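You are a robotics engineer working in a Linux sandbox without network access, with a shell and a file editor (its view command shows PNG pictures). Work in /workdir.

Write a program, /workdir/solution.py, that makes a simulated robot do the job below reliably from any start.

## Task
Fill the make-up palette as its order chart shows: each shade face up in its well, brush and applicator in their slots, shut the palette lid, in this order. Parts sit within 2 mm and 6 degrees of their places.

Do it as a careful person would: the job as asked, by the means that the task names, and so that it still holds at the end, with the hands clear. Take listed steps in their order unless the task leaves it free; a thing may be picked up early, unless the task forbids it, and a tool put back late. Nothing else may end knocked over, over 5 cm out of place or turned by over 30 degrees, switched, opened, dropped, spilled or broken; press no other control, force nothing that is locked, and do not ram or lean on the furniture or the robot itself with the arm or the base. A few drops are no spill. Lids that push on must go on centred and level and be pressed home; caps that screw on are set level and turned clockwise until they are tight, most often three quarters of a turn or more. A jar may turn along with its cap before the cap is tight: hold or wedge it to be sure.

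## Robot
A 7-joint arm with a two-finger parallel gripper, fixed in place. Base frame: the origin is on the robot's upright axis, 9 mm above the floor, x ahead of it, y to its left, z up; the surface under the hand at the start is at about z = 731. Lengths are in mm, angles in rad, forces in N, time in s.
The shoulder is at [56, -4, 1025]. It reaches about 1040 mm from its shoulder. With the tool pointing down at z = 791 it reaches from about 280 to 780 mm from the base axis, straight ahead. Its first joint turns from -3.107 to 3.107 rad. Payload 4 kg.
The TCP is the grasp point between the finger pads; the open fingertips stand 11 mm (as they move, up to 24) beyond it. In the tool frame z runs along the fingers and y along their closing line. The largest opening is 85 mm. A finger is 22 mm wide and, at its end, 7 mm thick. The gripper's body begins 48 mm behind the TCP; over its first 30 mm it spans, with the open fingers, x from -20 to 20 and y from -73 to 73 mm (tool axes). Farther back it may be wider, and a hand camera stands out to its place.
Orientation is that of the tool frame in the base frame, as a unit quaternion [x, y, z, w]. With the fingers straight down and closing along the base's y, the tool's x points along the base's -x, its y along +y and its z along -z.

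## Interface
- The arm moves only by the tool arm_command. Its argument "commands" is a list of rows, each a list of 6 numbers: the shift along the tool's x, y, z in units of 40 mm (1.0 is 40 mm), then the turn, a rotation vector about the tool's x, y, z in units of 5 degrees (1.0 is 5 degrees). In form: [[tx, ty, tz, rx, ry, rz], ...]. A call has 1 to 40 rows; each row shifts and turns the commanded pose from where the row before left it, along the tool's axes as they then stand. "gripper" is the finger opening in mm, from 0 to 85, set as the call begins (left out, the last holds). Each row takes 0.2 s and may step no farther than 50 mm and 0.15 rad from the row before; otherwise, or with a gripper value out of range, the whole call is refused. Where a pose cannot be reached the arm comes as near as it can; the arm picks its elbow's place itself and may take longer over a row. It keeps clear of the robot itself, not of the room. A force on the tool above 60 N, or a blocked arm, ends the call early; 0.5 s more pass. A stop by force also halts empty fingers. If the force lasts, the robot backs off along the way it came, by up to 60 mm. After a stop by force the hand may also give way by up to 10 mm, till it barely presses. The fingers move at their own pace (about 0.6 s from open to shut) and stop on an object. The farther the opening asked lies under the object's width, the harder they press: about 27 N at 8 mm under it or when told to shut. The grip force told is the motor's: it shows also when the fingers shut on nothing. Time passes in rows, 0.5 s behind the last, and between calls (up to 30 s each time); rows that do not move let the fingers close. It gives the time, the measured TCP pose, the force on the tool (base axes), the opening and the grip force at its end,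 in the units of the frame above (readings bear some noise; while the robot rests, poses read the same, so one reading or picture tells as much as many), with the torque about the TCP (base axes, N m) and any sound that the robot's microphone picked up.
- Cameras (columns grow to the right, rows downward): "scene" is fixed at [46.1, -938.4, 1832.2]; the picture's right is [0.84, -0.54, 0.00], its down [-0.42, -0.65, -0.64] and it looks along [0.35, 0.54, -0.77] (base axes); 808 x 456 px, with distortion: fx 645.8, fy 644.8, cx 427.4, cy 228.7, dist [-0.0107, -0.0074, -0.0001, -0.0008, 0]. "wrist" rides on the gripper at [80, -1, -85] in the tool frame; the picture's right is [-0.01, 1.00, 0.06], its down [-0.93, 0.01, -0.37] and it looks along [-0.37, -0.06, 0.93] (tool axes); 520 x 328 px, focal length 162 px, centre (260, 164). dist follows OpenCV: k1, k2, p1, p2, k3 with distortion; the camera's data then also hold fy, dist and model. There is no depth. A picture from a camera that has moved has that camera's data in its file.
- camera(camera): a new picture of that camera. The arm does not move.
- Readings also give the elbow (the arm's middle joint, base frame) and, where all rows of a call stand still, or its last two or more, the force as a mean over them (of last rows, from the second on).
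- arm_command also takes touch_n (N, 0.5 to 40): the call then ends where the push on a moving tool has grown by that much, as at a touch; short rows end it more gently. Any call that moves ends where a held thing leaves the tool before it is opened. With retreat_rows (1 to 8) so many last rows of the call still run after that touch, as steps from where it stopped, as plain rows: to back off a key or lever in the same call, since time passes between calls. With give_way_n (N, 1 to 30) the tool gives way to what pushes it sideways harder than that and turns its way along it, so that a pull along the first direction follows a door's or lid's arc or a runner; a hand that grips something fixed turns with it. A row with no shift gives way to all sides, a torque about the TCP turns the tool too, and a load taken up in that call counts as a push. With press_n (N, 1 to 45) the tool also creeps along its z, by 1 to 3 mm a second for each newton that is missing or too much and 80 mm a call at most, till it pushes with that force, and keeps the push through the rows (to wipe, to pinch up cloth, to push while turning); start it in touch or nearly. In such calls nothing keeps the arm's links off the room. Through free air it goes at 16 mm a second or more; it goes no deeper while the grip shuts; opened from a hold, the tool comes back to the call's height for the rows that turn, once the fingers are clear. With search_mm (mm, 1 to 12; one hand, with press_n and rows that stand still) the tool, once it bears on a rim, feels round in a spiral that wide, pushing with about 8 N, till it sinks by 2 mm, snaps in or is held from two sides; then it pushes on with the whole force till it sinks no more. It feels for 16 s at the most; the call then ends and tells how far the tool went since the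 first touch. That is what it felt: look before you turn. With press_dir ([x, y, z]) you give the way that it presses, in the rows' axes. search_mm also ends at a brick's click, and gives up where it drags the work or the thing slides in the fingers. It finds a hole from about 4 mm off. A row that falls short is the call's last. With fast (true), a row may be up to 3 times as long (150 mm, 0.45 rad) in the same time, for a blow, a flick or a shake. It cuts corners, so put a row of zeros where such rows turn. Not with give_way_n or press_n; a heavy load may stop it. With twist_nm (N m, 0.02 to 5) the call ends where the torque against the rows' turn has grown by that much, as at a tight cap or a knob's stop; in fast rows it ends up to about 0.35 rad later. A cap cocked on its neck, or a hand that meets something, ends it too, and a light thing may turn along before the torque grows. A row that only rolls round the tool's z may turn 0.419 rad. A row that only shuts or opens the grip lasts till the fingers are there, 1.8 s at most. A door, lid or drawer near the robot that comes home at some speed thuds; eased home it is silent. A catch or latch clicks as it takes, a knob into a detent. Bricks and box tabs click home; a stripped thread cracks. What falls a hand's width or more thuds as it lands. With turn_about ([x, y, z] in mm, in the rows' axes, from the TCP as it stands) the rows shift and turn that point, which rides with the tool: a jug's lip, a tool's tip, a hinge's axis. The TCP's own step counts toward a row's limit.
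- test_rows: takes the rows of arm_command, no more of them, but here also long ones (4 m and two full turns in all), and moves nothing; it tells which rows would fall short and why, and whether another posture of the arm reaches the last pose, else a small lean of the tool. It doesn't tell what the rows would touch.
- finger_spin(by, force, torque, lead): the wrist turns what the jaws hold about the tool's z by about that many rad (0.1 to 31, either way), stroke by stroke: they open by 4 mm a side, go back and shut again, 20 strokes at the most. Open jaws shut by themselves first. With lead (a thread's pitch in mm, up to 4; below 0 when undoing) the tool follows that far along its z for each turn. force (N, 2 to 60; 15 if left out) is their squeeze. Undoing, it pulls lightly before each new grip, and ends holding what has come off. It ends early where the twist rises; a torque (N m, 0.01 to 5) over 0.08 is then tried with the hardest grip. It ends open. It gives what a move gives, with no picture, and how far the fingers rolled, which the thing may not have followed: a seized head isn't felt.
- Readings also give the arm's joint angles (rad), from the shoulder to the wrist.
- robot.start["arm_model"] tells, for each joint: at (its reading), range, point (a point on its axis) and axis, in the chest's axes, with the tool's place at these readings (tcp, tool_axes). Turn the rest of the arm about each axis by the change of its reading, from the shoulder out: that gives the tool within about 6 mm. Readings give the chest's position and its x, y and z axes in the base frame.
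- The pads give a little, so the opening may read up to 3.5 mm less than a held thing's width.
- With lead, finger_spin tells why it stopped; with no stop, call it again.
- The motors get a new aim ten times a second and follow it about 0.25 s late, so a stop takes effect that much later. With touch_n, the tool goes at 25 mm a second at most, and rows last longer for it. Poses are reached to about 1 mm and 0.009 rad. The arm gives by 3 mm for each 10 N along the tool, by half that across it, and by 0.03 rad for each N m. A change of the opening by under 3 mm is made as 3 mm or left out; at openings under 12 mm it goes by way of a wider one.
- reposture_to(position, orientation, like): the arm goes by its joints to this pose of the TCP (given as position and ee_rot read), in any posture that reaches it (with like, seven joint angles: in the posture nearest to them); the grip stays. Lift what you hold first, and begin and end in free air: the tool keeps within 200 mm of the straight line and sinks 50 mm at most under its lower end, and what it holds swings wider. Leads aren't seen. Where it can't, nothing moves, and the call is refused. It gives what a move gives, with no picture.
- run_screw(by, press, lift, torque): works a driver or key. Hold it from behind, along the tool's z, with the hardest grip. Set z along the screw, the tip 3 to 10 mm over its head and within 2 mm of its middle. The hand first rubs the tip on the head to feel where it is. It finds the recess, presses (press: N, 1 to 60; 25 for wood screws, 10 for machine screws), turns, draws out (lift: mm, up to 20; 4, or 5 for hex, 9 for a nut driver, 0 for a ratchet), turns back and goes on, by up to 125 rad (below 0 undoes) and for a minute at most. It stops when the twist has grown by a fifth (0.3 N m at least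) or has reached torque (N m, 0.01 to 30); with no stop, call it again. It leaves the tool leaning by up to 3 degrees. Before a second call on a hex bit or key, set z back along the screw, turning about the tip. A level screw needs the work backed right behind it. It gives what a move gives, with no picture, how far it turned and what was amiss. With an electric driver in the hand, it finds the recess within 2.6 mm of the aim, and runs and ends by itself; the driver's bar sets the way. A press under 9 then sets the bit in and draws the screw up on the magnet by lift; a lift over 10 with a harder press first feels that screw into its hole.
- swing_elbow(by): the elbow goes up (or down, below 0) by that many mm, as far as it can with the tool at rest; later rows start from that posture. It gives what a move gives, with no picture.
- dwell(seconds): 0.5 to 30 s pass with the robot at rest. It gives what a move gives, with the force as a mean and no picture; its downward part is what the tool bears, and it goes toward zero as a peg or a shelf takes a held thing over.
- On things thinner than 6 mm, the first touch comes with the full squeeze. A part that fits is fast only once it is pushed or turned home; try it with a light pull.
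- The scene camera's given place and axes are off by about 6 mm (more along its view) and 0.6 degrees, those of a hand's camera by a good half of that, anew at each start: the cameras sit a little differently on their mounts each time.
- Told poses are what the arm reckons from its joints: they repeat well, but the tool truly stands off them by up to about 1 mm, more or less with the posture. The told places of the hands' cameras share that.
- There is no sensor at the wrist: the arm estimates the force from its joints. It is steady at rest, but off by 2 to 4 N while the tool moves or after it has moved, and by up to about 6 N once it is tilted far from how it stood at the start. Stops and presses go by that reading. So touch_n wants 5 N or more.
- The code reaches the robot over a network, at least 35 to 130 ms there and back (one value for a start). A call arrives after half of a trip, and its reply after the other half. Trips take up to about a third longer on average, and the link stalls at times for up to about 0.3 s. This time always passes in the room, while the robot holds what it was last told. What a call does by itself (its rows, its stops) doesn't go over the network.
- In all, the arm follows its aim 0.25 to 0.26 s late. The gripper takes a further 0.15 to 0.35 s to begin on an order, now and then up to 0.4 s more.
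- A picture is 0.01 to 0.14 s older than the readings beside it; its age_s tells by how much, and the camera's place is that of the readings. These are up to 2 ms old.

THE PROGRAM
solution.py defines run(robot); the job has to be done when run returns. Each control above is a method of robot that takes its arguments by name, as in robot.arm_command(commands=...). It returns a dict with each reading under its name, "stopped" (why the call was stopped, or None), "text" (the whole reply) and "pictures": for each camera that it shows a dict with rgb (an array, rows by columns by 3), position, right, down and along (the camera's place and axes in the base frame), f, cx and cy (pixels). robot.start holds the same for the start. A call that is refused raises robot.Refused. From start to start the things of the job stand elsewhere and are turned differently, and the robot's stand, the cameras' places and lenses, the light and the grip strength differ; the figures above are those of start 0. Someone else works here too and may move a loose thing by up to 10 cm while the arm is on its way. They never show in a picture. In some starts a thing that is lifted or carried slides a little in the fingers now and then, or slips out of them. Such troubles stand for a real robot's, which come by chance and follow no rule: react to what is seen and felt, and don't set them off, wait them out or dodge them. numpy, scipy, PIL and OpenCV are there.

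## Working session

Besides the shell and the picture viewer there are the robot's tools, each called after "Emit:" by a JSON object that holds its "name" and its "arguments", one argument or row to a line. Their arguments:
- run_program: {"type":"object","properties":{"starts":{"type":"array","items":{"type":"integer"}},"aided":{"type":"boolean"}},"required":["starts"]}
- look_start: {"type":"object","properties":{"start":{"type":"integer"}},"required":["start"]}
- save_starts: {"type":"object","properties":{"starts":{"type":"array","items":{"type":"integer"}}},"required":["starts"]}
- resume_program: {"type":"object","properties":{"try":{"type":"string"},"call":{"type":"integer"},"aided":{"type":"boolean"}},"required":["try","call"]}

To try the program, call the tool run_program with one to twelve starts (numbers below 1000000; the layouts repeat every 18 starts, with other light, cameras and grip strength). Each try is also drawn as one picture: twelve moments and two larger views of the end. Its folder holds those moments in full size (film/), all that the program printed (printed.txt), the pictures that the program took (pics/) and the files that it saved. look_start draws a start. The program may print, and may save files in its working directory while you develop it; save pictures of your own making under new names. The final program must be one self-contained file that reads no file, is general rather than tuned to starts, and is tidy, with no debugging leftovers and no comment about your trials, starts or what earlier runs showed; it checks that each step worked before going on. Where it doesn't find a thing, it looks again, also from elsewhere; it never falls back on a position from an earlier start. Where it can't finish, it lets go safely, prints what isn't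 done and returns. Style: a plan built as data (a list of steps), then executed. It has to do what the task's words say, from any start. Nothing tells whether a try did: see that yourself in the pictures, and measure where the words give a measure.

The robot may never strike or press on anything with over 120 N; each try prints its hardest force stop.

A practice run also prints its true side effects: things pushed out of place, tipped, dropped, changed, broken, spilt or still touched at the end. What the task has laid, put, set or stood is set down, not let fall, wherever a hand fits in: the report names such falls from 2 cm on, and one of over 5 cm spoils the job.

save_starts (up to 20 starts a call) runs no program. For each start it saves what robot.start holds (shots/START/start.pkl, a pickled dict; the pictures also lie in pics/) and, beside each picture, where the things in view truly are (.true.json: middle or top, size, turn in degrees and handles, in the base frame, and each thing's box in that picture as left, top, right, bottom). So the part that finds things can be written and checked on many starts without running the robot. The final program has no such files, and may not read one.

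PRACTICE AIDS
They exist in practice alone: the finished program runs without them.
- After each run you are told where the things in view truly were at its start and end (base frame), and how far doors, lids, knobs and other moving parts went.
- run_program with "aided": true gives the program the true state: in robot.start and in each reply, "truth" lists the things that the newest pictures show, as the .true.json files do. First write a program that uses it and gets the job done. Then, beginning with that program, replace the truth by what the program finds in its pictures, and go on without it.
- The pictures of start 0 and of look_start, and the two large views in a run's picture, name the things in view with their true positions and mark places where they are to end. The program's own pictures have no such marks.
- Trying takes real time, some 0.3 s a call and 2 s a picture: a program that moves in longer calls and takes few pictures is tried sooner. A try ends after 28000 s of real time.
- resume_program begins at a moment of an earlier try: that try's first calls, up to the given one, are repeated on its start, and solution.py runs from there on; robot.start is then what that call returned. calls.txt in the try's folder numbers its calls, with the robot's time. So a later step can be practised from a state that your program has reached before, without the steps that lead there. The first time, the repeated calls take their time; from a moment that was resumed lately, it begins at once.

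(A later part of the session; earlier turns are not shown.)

Emit:
{"name": "run_program", "arguments": {
  "starts": [720018,720019,720020,720021,720022,720023,720024,720025,720026]
}}

```text
start 720018: the program ran to its end; ended at 771 s after 552 calls; force stops 0; side effects: none; picture: runs/035_start720018/film.png
truly, at the start (base frame, mm): cream eyeshadow middle [379.0, -517.0, 736.0], turned 161.0 degrees; gold eyeshadow middle [348.0, 133.0, 736.0], turned -135.0 degrees; orange eyeshadow middle [582.0, 133.0, 736.0], turned -139.0 degrees; pink eyeshadow middle [730.0, -10.0, 736.0], turned 176.0 degrees; red eyeshadow middle [377.0, -113.0, 736.0], turned 16.0 degrees; purple eyeshadow middle [404.0, -225.0, 736.0], turned -78.0 degrees; teal eyeshadow middle [740.0, -310.0, 736.0], turned -3.0 degrees; brown eyeshadow middle [387.0, -18.0, 736.0], turned 45.0 degrees; black eyeshadow middle [323.0, -249.0, 736.0], turned -61.0 degrees; pink blusher middle [762.0, 161.0, 736.0], turned 119.0 degrees; brown bronzer middle [722.0, 99.0, 736.0], turned 39.0 degrees; eye brush middle [604.0, -434.0, 734.0], turned -75.0 degrees; sponge applicator middle [505.0, -514.0, 737.0], turned -64.0 degrees; palette lid middle [637.0, -169.0, 807.0], turned to 111.3 degrees (shut 0.0, open 125.0); palette case middle [541.0, -163.0, 741.0], turned -94.0 degrees; blue eyeshadow middle [453.0, -340.0, 736.0], turned -86.0 degrees
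truly, at the end (base frame, mm): cream eyeshadow middle [580.0, -115.0, 747.0], turned -167.0 degrees; gold eyeshadow middle [578.0, -152.0, 747.0], turned -155.0 degrees; orange eyeshadow middle [575.0, -189.0, 747.0], turned -141.0 degrees; pink eyeshadow middle [543.0, -113.0, 747.0], turned -112.0 degrees; red eyeshadow middle [541.0, -150.0, 747.0], turned 26.0 degrees; purple eyeshadow middle [539.0, -187.0, 747.0], turned -66.0 degrees; teal eyeshadow middle [506.0, -111.0, 747.0], turned -39.0 degrees; brown eyeshadow middle [504.0, -148.0, 747.0], turned 42.0 degrees; black eyeshadow middle [502.0, -185.0, 747.0], turned -34.0 degrees; pink blusher middle [564.0, -232.0, 747.0], turned 86.0 degrees; brown bronzer middle [507.0, -229.0, 747.0], turned 86.0 degrees; eye brush middle [575.0, -83.0, 746.0], turned -94.0 degrees; sponge applicator middle [517.0, -79.0, 746.0], turned 85.0 degrees; palette lid middle [539.0, -163.0, 754.0], turned to -0.0 degrees (shut 0.0, open 125.0); palette case middle [540.0, -163.0, 741.0], turned -94.0 degrees; blue eyeshadow middle [453.0, -340.0, 736.0], turned -86.0 degrees
truly, parts that move: palette lid turns from 0 (shut) to 125 (open) degrees: 111.3 at the start, -0 to 115.2 on the way, -0 at the end
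Setback in step 'fill the hinge-side left round well': stopped in row 7: the held thing left the tool; the commanded pose is now the measured one
Setback in step 'fill the front tool slot': stopped in row 6: the held thing left the tool; the commanded pose is now the measured one
The palette is filled and shut.

start 720019: the program ran to its end; ended at 770 s after 512 calls; force stops 0; side effects: none; picture: runs/035_start720019/film.png
truly, at the start (base frame, mm): cream eyeshadow middle [435.0, 209.0, 748.0], turned 53.0 degrees; gold eyeshadow middle [447.0, 43.0, 748.0], turned -162.0 degrees; orange eyeshadow middle [684.0, 382.0, 748.0], turned 87.0 degrees; pink eyeshadow middle [669.0, 108.0, 748.0], turned -42.0 degrees; red eyeshadow middle [474.0, 478.0, 748.0], turned -130.0 degrees; purple eyeshadow middle [633.0, 571.0, 748.0], turned -144.0 degrees; teal eyeshadow middle [763.0, -20.0, 748.0], turned -98.0 degrees; brown eyeshadow middle [540.0, 492.0, 748.0], turned 123.0 degrees; black eyeshadow middle [355.0, 581.0, 748.0], turned 64.0 degrees; pink blusher middle [476.0, 555.0, 748.0], turned -46.0 degrees; brown bronzer middle [338.0, 221.0, 748.0], turned 102.0 degrees; eye brush middle [483.0, -3.0, 747.0], turned -118.0 degrees; sponge applicator middle [673.0, -29.0, 747.0], turned -103.0 degrees; palette lid middle [644.0, 266.0, 818.0], turned to 112.3 degrees (shut 0.0, open 125.0); palette case middle [548.0, 265.0, 754.0], turned -89.0 degrees; blue eyeshadow middle [546.0, 101.0, 748.0], turned -68.0 degrees
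truly, at the end (base frame, mm): cream eyeshadow middle [585.0, 314.0, 759.0], turned 39.0 degrees; gold eyeshadow middle [585.0, 277.0, 759.0], turned -148.0 degrees; orange eyeshadow middle [585.0, 241.0, 759.0], turned 143.0 degrees; pink eyeshadow middle [548.0, 314.0, 759.0], turned -80.0 degrees; red eyeshadow middle [548.0, 277.0, 759.0], turned -159.0 degrees; purple eyeshadow middle [548.0, 240.0, 759.0], turned -167.0 degrees; teal eyeshadow middle [512.0, 314.0, 759.0], turned -137.0 degrees; brown eyeshadow middle [512.0, 277.0, 759.0], turned 94.0 degrees; black eyeshadow middle [512.0, 240.0, 759.0], turned 34.0 degrees; pink blusher middle [577.0, 198.0, 759.0], turned -89.0 degrees; brown bronzer middle [521.0, 197.0, 759.0], turned 91.0 degrees; eye brush middle [576.0, 346.0, 758.0], turned -89.0 degrees; sponge applicator middle [519.0, 345.0, 758.0], turned -90.0 degrees; palette lid middle [547.0, 264.0, 766.0], turned to -0.0 degrees (shut 0.0, open 125.0); palette case middle [548.0, 264.0, 754.0], turned -90.0 degrees; blue eyeshadow middle [546.0, 101.0, 748.0], turned -68.0 degrees
truly, parts that move: palette lid turns from 0 (shut) to 125 (open) degrees: 112.3 at the start, -0 to 114.1 on the way, -0 at the end
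The palette is filled and shut.

start 720020: the program ran to its end; ended at 784 s after 521 calls; force stops 0; side effects: none; picture: runs/035_start720020/film.png
truly, at the start (base frame, mm): cream eyeshadow middle [740.0, 67.0, 748.0], turned -116.0 degrees; gold eyeshadow middle [484.0, 69.0, 748.0], turned -121.0 degrees; orange eyeshadow middle [426.0, -39.0, 748.0], turned -119.0 degrees; pink eyeshadow middle [418.0, 177.0, 748.0], turned -10.0 degrees; red eyeshadow middle [361.0, 201.0, 748.0], turned -165.0 degrees; purple eyeshadow middle [466.0, 323.0, 748.0], turned 35.0 degrees; teal eyeshadow middle [397.0, 468.0, 748.0], turned 58.0 degrees; brown eyeshadow middle [658.0, -147.0, 748.0], turned 71.0 degrees; black eyeshadow middle [696.0, 267.0, 748.0], turned -135.0 degrees; pink blusher middle [743.0, -33.0, 748.0], turned -143.0 degrees; brown bronzer middle [322.0, 417.0, 748.0], turned 1.0 degrees; eye brush middle [529.0, -16.0, 747.0], turned -67.0 degrees; sponge applicator middle [528.0, -159.0, 747.0], turned -79.0 degrees; palette lid middle [685.0, 206.0, 808.0], turned to 125.0 degrees (shut 0.0, open 125.0); blue eyeshadow middle [571.0, 45.0, 748.0], turned -52.0 degrees; price ticket middle [689.0, -276.0, 774.0], turned -86.0 degrees
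truly, at the end (base frame, mm): cream eyeshadow middle [612.0, 248.0, 758.0], turned 158.0 degrees; gold eyeshadow middle [615.0, 212.0, 758.0], turned -113.0 degrees; orange eyeshadow middle [617.0, 177.0, 758.0], turned -110.0 degrees; pink eyeshadow middle [576.0, 245.0, 758.0], turned -21.0 degrees; red eyeshadow middle [579.0, 210.0, 758.0], turned 175.0 degrees; purple eyeshadow middle [582.0, 174.0, 758.0], turned 17.0 degrees; teal eyeshadow middle [541.0, 243.0, 758.0], turned 32.0 degrees; brown eyeshadow middle [544.0, 206.0, 758.0], turned 74.0 degrees; black eyeshadow middle [546.0, 171.0, 758.0], turned 50.0 degrees; pink blusher middle [612.0, 134.0, 758.0], turned -86.0 degrees; brown bronzer middle [558.0, 130.0, 758.0], turned -86.0 degrees; eye brush middle [602.0, 278.0, 757.0], turned -85.0 degrees; sponge applicator middle [546.0, 274.0, 757.0], turned -86.0 degrees; palette lid middle [579.0, 197.0, 765.0], turned to -0.0 degrees (shut 0.0, open 125.0); palette case middle [580.0, 197.0, 753.0], turned -86.0 degrees; blue eyeshadow middle [571.0, 45.0, 748.0], turned -52.0 degrees
truly, parts that move: palette lid turns from 0 (shut) to 125 (open) degrees: 125 at the start, -0 to 125 on the way, -0 at the end
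Setback in step 'fill the front oblong well': stopped in row 5: the held thing left the tool; the commanded pose is now the measured one
Setback in step 'fill the front oblong well': the part does not go into its well
The palette is filled and shut.

start 720021: the program ran to its end; ended at 822 s after 549 calls; force stops 0; side effects: none; picture: runs/035_start720021/film.png
truly, at the start (base frame, mm): cream eyeshadow middle [537.0, 320.0, 753.0], turned -175.0 degrees; gold eyeshadow middle [477.0, 154.0, 753.0], turned 31.0 degrees; orange eyeshadow middle [713.0, -146.0, 753.0], turned -3.0 degrees; pink eyeshadow middle [730.0, 145.0, 753.0], turned -83.0 degrees; red eyeshadow middle [604.0, 339.0, 753.0], turned 172.0 degrees; purple eyeshadow middle [648.0, 203.0, 753.0], turned 149.0 degrees; teal eyeshadow middle [423.0, 248.0, 753.0], turned -170.0 degrees; brown eyeshadow middle [407.0, -70.0, 753.0], turned 162.0 degrees; black eyeshadow middle [674.0, -38.0, 753.0], turned -109.0 degrees; pink blusher middle [771.0, 386.0, 753.0], turned 22.0 degrees; brown bronzer middle [527.0, -182.0, 753.0], turned 134.0 degrees; eye brush middle [434.0, -180.0, 752.0], turned -84.0 degrees; sponge applicator middle [664.0, -309.0, 752.0], turned -126.0 degrees; palette lid middle [661.0, 26.0, 813.0], turned to 117.9 degrees (shut 0.0, open 125.0); green eyeshadow middle [642.0, 292.0, 753.0], turned -49.0 degrees
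truly, at the end (base frame, mm): cream eyeshadow middle [606.0, 74.0, 763.0], turned 166.0 degrees; gold eyeshadow middle [603.0, 42.0, 763.0], turned 11.0 degrees; orange eyeshadow middle [600.0, 10.0, 763.0], turned 7.0 degrees; pink eyeshadow middle [573.0, 78.0, 763.0], turned -9.0 degrees; red eyeshadow middle [570.0, 45.0, 763.0], turned 155.0 degrees; purple eyeshadow middle [568.0, 13.0, 763.0], turned 146.0 degrees; teal eyeshadow middle [541.0, 80.0, 763.0], turned 169.0 degrees; brown eyeshadow middle [538.0, 48.0, 763.0], turned 173.0 degrees; black eyeshadow middle [535.0, 15.0, 763.0], turned 95.0 degrees; pink blusher middle [590.0, -27.0, 763.0], turned 85.0 degrees; brown bronzer middle [539.0, -23.0, 763.0], turned 85.0 degrees; eye brush middle [601.0, 104.0, 762.0], turned -95.0 degrees; sponge applicator middle [550.0, 108.0, 762.0], turned -96.0 degrees; palette lid middle [569.0, 34.0, 769.0], turned to -0.0 degrees (shut 0.0, open 125.0); palette case middle [570.0, 34.0, 758.0], turned -95.0 degrees; blue eyeshadow middle [471.0, -107.0, 753.0], turned -63.0 degrees
truly, parts that move: palette lid turns from 0 (shut) to 125 (open) degrees: 117.9 at the start, -0 to 119.4 on the way, -0 at the end
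The palette is filled and shut.

start 720022: the program ran to its end; ended at 711 s after 499 calls; force stops 0; side effects: none; picture: runs/035_start720022/film.png
truly, at the start (base frame, mm): cream eyeshadow middle [739.0, -112.0, 739.0], turned 132.0 degrees; gold eyeshadow middle [328.0, 214.0, 739.0], turned 146.0 degrees; orange eyeshadow middle [621.0, 457.0, 739.0], turned -88.0 degrees; pink eyeshadow middle [765.0, 118.0, 739.0], turned -125.0 degrees; red eyeshadow middle [474.0, 396.0, 739.0], turned -157.0 degrees; purple eyeshadow middle [504.0, 156.0, 739.0], turned -18.0 degrees; teal eyeshadow middle [430.0, 496.0, 739.0], turned -57.0 degrees; brown eyeshadow middle [562.0, 90.0, 739.0], turned -150.0 degrees; black eyeshadow middle [521.0, 341.0, 739.0], turned 131.0 degrees; pink blusher middle [461.0, 632.0, 739.0], turned 134.0 degrees; brown bronzer middle [517.0, 571.0, 739.0], turned 139.0 degrees; eye brush middle [712.0, -3.0, 738.0], turned -36.0 degrees; sponge applicator middle [764.0, -11.0, 738.0], turned -73.0 degrees; palette lid middle [719.0, 308.0, 804.0], turned to 118.1 degrees (shut 0.0, open 125.0); green eyeshadow middle [521.0, 501.0, 739.0], turned -47.0 degrees
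truly, at the end (base frame, mm): cream eyeshadow middle [640.0, 301.0, 749.0], turned 158.0 degrees; gold eyeshadow middle [664.0, 274.0, 749.0], turned 141.0 degrees; orange eyeshadow middle [687.0, 248.0, 749.0], turned -96.0 degrees; pink eyeshadow middle [614.0, 278.0, 749.0], turned -114.0 degrees; red eyeshadow middle [637.0, 251.0, 749.0], turned -162.0 degrees; purple eyeshadow middle [660.0, 224.0, 749.0], turned -6.0 degrees; teal eyeshadow middle [587.0, 254.0, 749.0], turned -60.0 degrees; brown eyeshadow middle [610.0, 228.0, 749.0], turned -139.0 degrees; black eyeshadow middle [634.0, 201.0, 749.0], turned 127.0 degrees; pink blusher middle [708.0, 211.0, 749.0], turned 131.0 degrees; brown bronzer middle [667.0, 175.0, 749.0], turned 131.0 degrees; eye brush middle [613.0, 319.0, 748.0], turned -49.0 degrees; sponge applicator middle [572.0, 282.0, 748.0], turned -48.0 degrees; palette lid middle [644.0, 241.0, 756.0], turned to -0.0 degrees (shut 0.0, open 125.0); palette case middle [645.0, 242.0, 744.0], turned -49.0 degrees; blue eyeshadow middle [656.0, 85.0, 739.0], turned -70.0 degrees
truly, parts that move: palette lid turns from 0 (shut) to 125 (open) degrees: 118.1 at the start, -0 to 120.1 on the way, -0 at the end
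Setback in step 'fill the hinge-side tool slot': the fingers did not close on the part
The palette is filled and shut.

start 720023: the program ran to its end; ended at 759 s after 529 calls; force stops 0; side effects: none; picture: runs/035_start720023/film.png
truly, at the start (base frame, mm): cream eyeshadow middle [749.0, 31.0, 744.0], turned -87.0 degrees; gold eyeshadow middle [367.0, 1.0, 744.0], turned 166.0 degrees; orange eyeshadow middle [581.0, -242.0, 744.0], turned 0.0 degrees; pink eyeshadow middle [602.0, 308.0, 744.0], turned 112.0 degrees; red eyeshadow middle [449.0, 416.0, 744.0], turned -130.0 degrees; purple eyeshadow middle [549.0, 373.0, 744.0], turned 3.0 degrees; teal eyeshadow middle [688.0, -41.0, 744.0], turned 25.0 degrees; brown eyeshadow middle [677.0, 429.0, 744.0], turned 87.0 degrees; black eyeshadow middle [757.0, 172.0, 744.0], turned -38.0 degrees; pink blusher middle [471.0, 153.0, 744.0], turned 19.0 degrees; brown bronzer middle [513.0, 303.0, 744.0], turned 34.0 degrees; eye brush middle [487.0, -88.0, 743.0], turned -69.0 degrees; sponge applicator middle [702.0, -172.0, 743.0], turned -83.0 degrees; palette lid middle [685.0, 132.0, 810.0], turned to 113.5 degrees (shut 0.0, open 125.0); blue eyeshadow middle [519.0, -32.0, 744.0], turned -81.0 degrees; palette case middle [593.0, 128.0, 749.0], turned -87.0 degrees
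truly, at the end (base frame, mm): cream eyeshadow middle [625.0, 177.0, 754.0], turned -106.0 degrees; gold eyeshadow middle [627.0, 142.0, 754.0], turned 172.0 degrees; orange eyeshadow middle [628.0, 108.0, 754.0], turned 3.0 degrees; pink eyeshadow middle [590.0, 175.0, 754.0], turned 100.0 degrees; red eyeshadow middle [592.0, 140.0, 754.0], turned -144.0 degrees; purple eyeshadow middle [594.0, 106.0, 754.0], turned -10.0 degrees; teal eyeshadow middle [555.0, 174.0, 754.0], turned 27.0 degrees; brown eyeshadow middle [558.0, 138.0, 754.0], turned 94.0 degrees; black eyeshadow middle [559.0, 104.0, 754.0], turned -57.0 degrees; pink blusher middle [622.0, 67.0, 754.0], turned 93.0 degrees; brown bronzer middle [569.0, 64.0, 754.0], turned 93.0 degrees; eye brush middle [616.0, 207.0, 753.0], turned -88.0 degrees; sponge applicator middle [562.0, 205.0, 753.0], turned -87.0 degrees; palette lid middle [592.0, 128.0, 761.0], turned to -0.0 degrees (shut 0.0, open 125.0); palette case middle [593.0, 129.0, 749.0], turned -87.0 degrees; blue eyeshadow middle [519.0, -32.0, 744.0], turned -81.0 degrees
truly, parts that move: palette lid turns from 0 (shut) to 125 (open) degrees: 113.5 at the start, -0 to 113.9 on the way, -0 at the end
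The palette is filled and shut.

start 720024: the program ran to its end; ended at 735 s after 510 calls; force stops 0; side effects: none; picture: runs/035_start720024/film.png
truly, at the start (base frame, mm): cream eyeshadow middle [529.0, -96.0, 751.0], turned 165.0 degrees; gold eyeshadow middle [634.0, 462.0, 751.0], turned -128.0 degrees; orange eyeshadow middle [750.0, 463.0, 751.0], turned 2.0 degrees; pink eyeshadow middle [634.0, 245.0, 751.0], turned -3.0 degrees; red eyeshadow middle [553.0, 326.0, 751.0], turned 170.0 degrees; purple eyeshadow middle [535.0, 274.0, 751.0], turned 105.0 degrees; teal eyeshadow middle [425.0, -261.0, 751.0], turned -31.0 degrees; brown eyeshadow middle [471.0, 365.0, 751.0], turned -160.0 degrees; black eyeshadow middle [479.0, 281.0, 751.0], turned 101.0 degrees; pink blusher middle [750.0, -83.0, 751.0], turned 161.0 degrees; brown bronzer middle [440.0, -85.0, 751.0], turned -55.0 degrees; eye brush middle [686.0, -78.0, 750.0], turned -78.0 degrees; sponge applicator middle [476.0, -129.0, 750.0], turned -94.0 degrees; palette lid middle [661.0, 101.0, 813.0], turned to 114.1 degrees (shut 0.0, open 125.0); grey swab cup middle [519.0, -397.0, 767.0], turned -43.0 degrees; white swab cup middle [520.0, -464.0, 767.0], turned -111.0 degrees
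truly, at the end (base frame, mm): cream eyeshadow middle [607.0, 146.0, 761.0], turned 163.0 degrees; gold eyeshadow middle [606.0, 114.0, 761.0], turned -125.0 degrees; orange eyeshadow middle [605.0, 81.0, 761.0], turned 1.0 degrees; pink eyeshadow middle [574.0, 147.0, 761.0], turned -80.0 degrees; red eyeshadow middle [573.0, 115.0, 761.0], turned 159.0 degrees; purple eyeshadow middle [572.0, 82.0, 761.0], turned 95.0 degrees; teal eyeshadow middle [542.0, 148.0, 761.0], turned -13.0 degrees; brown eyeshadow middle [541.0, 116.0, 761.0], turned 174.0 degrees; black eyeshadow middle [539.0, 84.0, 761.0], turned 78.0 degrees; pink blusher middle [596.0, 43.0, 761.0], turned 88.0 degrees; brown bronzer middle [545.0, 45.0, 761.0], turned -92.0 degrees; eye brush middle [602.0, 175.0, 760.0], turned -92.0 degrees; sponge applicator middle [550.0, 177.0, 760.0], turned -92.0 degrees; palette lid middle [572.0, 104.0, 767.0], turned to -0.0 degrees (shut 0.0, open 125.0); palette case middle [573.0, 104.0, 756.0], turned -92.0 degrees; blue eyeshadow middle [474.0, -28.0, 751.0], turned -84.0 degrees
truly, parts that move: palette lid turns from 0 (shut) to 125 (open) degrees: 114.1 at the start, -0 to 115.1 on the way, -0 at the end
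Setback in step 'fill the front left round well': the fingers did not close on the part
Setback in step 'fill the middle centre round well': stopped in row 4: the held thing left the tool; the commanded pose is now the measured one
The palette is filled and shut.

start 720025: the program ran to its end; ended at 1673 s after 1183 calls; force stops 0; side effects: none; picture: runs/035_start720025/film.png
truly, at the start (base frame, mm): cream eyeshadow middle [427.0, 49.0, 739.0], turned -83.0 degrees; gold eyeshadow middle [761.0, 306.0, 739.0], turned -86.0 degrees; orange eyeshadow middle [783.0, 219.0, 739.0], turned -83.0 degrees; pink eyeshadow middle [342.0, 195.0, 739.0], turned -83.0 degrees; red eyeshadow middle [781.0, 146.0, 739.0], turned 59.0 degrees; purple eyeshadow middle [680.0, -142.0, 739.0], turned -161.0 degrees; teal eyeshadow middle [439.0, -33.0, 739.0], turned -126.0 degrees; brown eyeshadow middle [553.0, -183.0, 739.0], turned 60.0 degrees; black eyeshadow middle [608.0, 356.0, 739.0], turned 144.0 degrees; pink blusher middle [730.0, 103.0, 739.0], turned -128.0 degrees; brown bronzer middle [751.0, -114.0, 739.0], turned -168.0 degrees; eye brush middle [447.0, -156.0, 738.0], turned -131.0 degrees; sponge applicator middle [700.0, -240.0, 738.0], turned -60.0 degrees; palette lid middle [674.0, 56.0, 800.0], turned to 116.6 degrees (shut 0.0, open 125.0); green eyeshadow middle [661.0, 240.0, 739.0], turned -71.0 degrees; palette case middle [584.0, 58.0, 744.0], turned -91.0 degrees
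truly, at the end (base frame, mm): cream eyeshadow middle [619.0, 101.0, 749.0], turned -84.0 degrees; gold eyeshadow middle [440.0, 60.0, 739.0], turned -19.0 degrees; orange eyeshadow middle [617.0, 35.0, 749.0], turned -74.0 degrees; pink eyeshadow middle [586.0, 101.0, 749.0], turned -100.0 degrees; red eyeshadow middle [585.0, 69.0, 749.0], turned 66.0 degrees; purple eyeshadow middle [618.0, 68.0, 749.0], turned 155.0 degrees; teal eyeshadow middle [553.0, 102.0, 749.0], turned -128.0 degrees; brown eyeshadow middle [552.0, 69.0, 749.0], turned 75.0 degrees; black eyeshadow middle [552.0, 36.0, 749.0], turned 131.0 degrees; pink blusher middle [609.0, -4.0, 749.0], turned -91.0 degrees; brown bronzer middle [558.0, -3.0, 749.0], turned 89.0 degrees; eye brush middle [447.0, -156.0, 738.0], turned -131.0 degrees; sponge applicator middle [700.0, -240.0, 738.0], turned -60.0 degrees; palette lid middle [671.0, 55.0, 803.0], turned to 111.5 degrees (shut 0.0, open 125.0)
truly, parts that move: palette lid turns from 0 (shut) to 125 (open) degrees: 116.6 at the start, 70.3 to 116.7 on the way, 111.5 at the end
Setback in step 'fill the hinge-side left round well': the fingers did not close on the part
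Setback in step 'fill the middle right round well': the part does not sit in its well
Setback in step 'fill the middle right round well': the part is not to be seen
Setback in step 'fill the middle right round well': the part is not to be seen
Setback in step 'fill the middle right round well': the part is not to be seen
Setback in step 'fill the middle right round well': the part is not to be seen
Setback in step 'fill the middle right round well': the part is not to be seen
Setback in step 'fill the middle right round well': the part is not to be seen
Setback in step 'fill the middle right round well': the part is not to be seen
Setback in step 'fill the hinge-side centre round well': the part does not go into its well
Setback in step 'fill the hinge-side centre round well': the part does not go into its well
Setback in step 'fill the hinge-side centre round well': the part does not go into its well
Setback in step 'fill the hinge-side centre round well': the part does not go into its well
Setback in step 'fill the hinge-side centre round well': the part does not go into its well
Setback in step 'fill the hinge-side centre round well': the part does not go into its well
Setback in step 'fill the hinge-side centre round well': the part does not go into its well
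Setback in step 'fill the hinge-side centre round well': the part does not go into its well
Setback in step 'have all shades in their wells': the part is not to be seen
Setback in step 'have all shades in their wells': the part is not to be seen
Setback in step 'have all shades in their wells': the part is not to be seen
Setback in step 'have all shades in their wells': the part is not to be seen
Setback in step 'have all shades in their wells': the part is not to be seen
Setback in step 'have all shades in their wells': the part is not to be seen
Setback in step 'have all shades in their wells': the part is not to be seen
Setback in step 'have all shades in their wells': the part is not to be seen
Could not have all shades in their wells: the part is not to be seen.
Not done: fill the middle right round well; fill the hinge-side centre round well; fill the hinge-side tool slot; fill the front tool slot; have all shades in their wells; have all parts in their places; lower the lid; press the lid shut; move the hand clear.

start 720026: the program ran to its end; ended at 686 s after 474 calls; force stops 0; side effects: none; picture: runs/035_start720026/film.png
truly, at the start (base frame, mm): cream eyeshadow middle [719.0, 215.0, 744.0], turned 119.0 degrees; gold eyeshadow middle [518.0, 206.0, 744.0], turned -116.0 degrees; orange eyeshadow middle [456.0, -196.0, 744.0], turned 60.0 degrees; pink eyeshadow middle [393.0, -293.0, 744.0], turned 99.0 degrees; red eyeshadow middle [604.0, -185.0, 744.0], turned -169.0 degrees; purple eyeshadow middle [473.0, -280.0, 744.0], turned 53.0 degrees; teal eyeshadow middle [647.0, 283.0, 744.0], turned 102.0 degrees; brown eyeshadow middle [444.0, 102.0, 744.0], turned 61.0 degrees; black eyeshadow middle [405.0, 288.0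, 744.0], turned -87.0 degrees; pink blusher middle [622.0, 157.0, 744.0], turned 106.0 degrees; brown bronzer middle [573.0, 228.0, 744.0], turned -149.0 degrees; eye brush middle [549.0, -248.0, 745.0], turned -86.0 degrees; sponge applicator middle [588.0, -364.0, 743.0], turned -76.0 degrees; palette lid middle [690.0, -1.0, 807.0], turned to 125.0 degrees (shut 0.0, open 125.0); palette case middle [579.0, 7.0, 750.0], turned -94.0 degrees; green eyeshadow middle [660.0, 222.0, 744.0], turned -94.0 degrees
truly, at the end (base frame, mm): cream eyeshadow middle [621.0, 53.0, 755.0], turned 114.0 degrees; gold eyeshadow middle [619.0, 16.0, 755.0], turned -138.0 degrees; orange eyeshadow middle [616.0, -21.0, 755.0], turned 70.0 degrees; pink eyeshadow middle [584.0, 56.0, 755.0], turned 125.0 degrees; red eyeshadow middle [581.0, 19.0, 755.0], turned -156.0 degrees; purple eyeshadow middle [578.0, -19.0, 755.0], turned 63.0 degrees; teal eyeshadow middle [547.0, 58.0, 755.0], turned 83.0 degrees; brown eyeshadow middle [544.0, 21.0, 755.0], turned 58.0 degrees; black eyeshadow middle [541.0, -16.0, 755.0], turned -105.0 degrees; pink blusher middle [604.0, -64.0, 755.0], turned 86.0 degrees; brown bronzer middle [547.0, -60.0, 755.0], turned -94.0 degrees; eye brush middle [615.0, 87.0, 754.0], turned -94.0 degrees; sponge applicator middle [557.0, 92.0, 754.0], turned -94.0 degrees; palette lid middle [579.0, 6.0, 762.0], turned to -0.0 degrees (shut 0.0, open 125.0); palette case middle [580.0, 6.0, 750.0], turned -94.0 degrees; blue eyeshadow middle [477.0, -137.0, 744.0], turned -68.0 degrees
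truly, parts that move: palette lid turns from 0 (shut) to 125 (open) degrees: 125 at the start, -0 to 125 on the way, -0 at the end
Setback in step 'fill the middle centre round well': stopped in row 4: the held thing left the tool; the commanded pose is now the measured one
The palette is filled and shut.
```

View /workdir/runs/035_start720025/film.png

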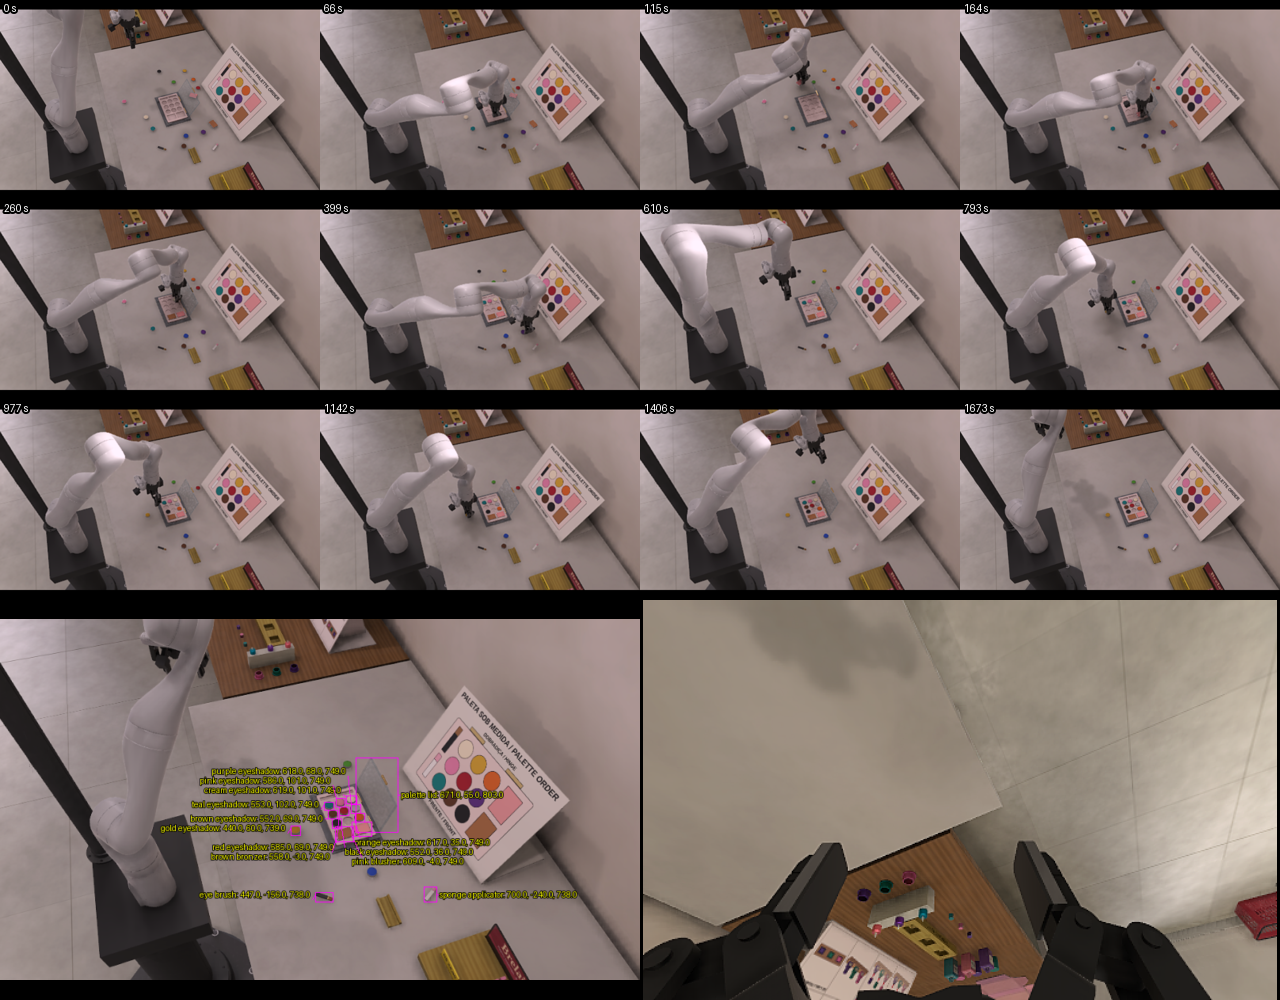

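```bash
cd /workdir && ls runs/035_start720025 && ls runs/035_start720025/pics | wc -l && head -c 1500 runs/035_start720025/calls.txt && ls dev && cat dev/final.sh dev/build.sh
```

```text
calls.txt
film
film.png
pics
printed.txt
solution.py
606
1 15.5 s reposture_to
2 16.7 s arm_command
3 16.8 s camera
4 19.4 s arm_command
5 19.4 s camera
6 21.6 s arm_command
7 21.7 s camera
8 24.2 s arm_command
9 24.3 s camera
10 26.8 s arm_command
11 26.9 s camera
12 29.2 s arm_command
13 29.3 s camera
14 31.5 s arm_command
15 31.6 s camera
16 36.1 s arm_command
17 36.2 s camera
18 38.8 s arm_command
19 38.8 s camera
20 43.0 s arm_command
21 43.1 s camera
22 46.3 s arm_command
23 46.3 s camera
24 47.9 s arm_command
25 48.0 s camera
26 50.1 s arm_command
27 50.1 s camera
28 52.3 s arm_command
29 52.4 s camera
30 54.0 s arm_command
31 54.1 s camera
32 60.2 s arm_command
33 62.1 s arm_command
34 64.6 s arm_command
35 66.0 s arm_command
36 69.4 s arm_command
37 71.0 s arm_command
38 71.0 s camera
39 72.0 s reposture_to
40 74.0 s arm_command
41 74.8 s arm_command
42 78.1 s arm_command
43 78.2 s camera
44 79.5 s arm_command
45 79.6 s camera
46 80.8 s arm_command
47 83.8 s arm_command
48 88.9 s arm_command
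49 90.8 s arm_command
50 91.8 s arm_command
51 91.9 s camera
52 93.1 s arm_command
53 93.1 s camera
54 96.8 s arm_command
55 98.3 s arm_command
56 98.4 s camera
57 99.3 s reposture_to
58 100.7 s arm_command
59 102.9 s arm_command
60 106.6 s arm_command
61 107.6 s arm_command
62 108.8 s arm_command
63 109.5 s arm_command
64 110.9 s arm_command
65 114.8 s arm_command
66 118.8 s arm_command
67 120.0 s arm_command
68 121.6 s arm_command
69 123.0 s arm_command
70 124.3 s arm_command
71 127.4 s arm_command
72 127.5 s camera
73 128.7 s arm_cobak20
bak24
bak33
base.py
build.sh
cal_008_start13.pkl
cal_008_start17.pkl
cal_008_start2.pkl
cal_008_start4.pkl
cal_008_start7.pkl
cal_009_start10.pkl
cal_009_start11.pkl
cal_009_start12.pkl
cal_009_start8.pkl
cal_009_start9.pkl
cal_010_start0.pkl
cal_010_start1.pkl
cal_010_start14.pkl
cal_011_start15.pkl
cal_011_start16.pkl
cal_011_start3.pkl
cal_011_start5.pkl
cal_011_start6.pkl
cols.pkl
data.py
devlog.py
final.sh
final_v1.py
final_v2.py
final_v3.py
ins.py
log.sh
p0_head.py
p1_view.py
p2_find.py
p3_chart.py
p4_room.py
p5_arm.py
p6_plan.py
p7_job.py
pic.py
sheet.py
st.py
t1.py
t10.py
t11.py
t12.py
t13.py
t14.py
t15.py
t16.py
t2.py
t20.py
t21.py
t22.py
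t23.pkl
t23.py
t24.py
t25.py
t26.py
t27.py
t3.py
t4.py
t5.py
t5b.py
t6.py
t7.py
t8.py
t9.py
util.py
x_collect.py
cd /workdir/dev; cat p[0-9]*.py | grep -v '^ *note(' > ../solution.py; python -m py_compile ../solution.py
cd /workdir/dev; cat p[0-9]*.py devlog.py > ../solution.py; echo "ONLY = ${1:-None}" >> ../solution.py; python -m py_compile ../solution.py
```

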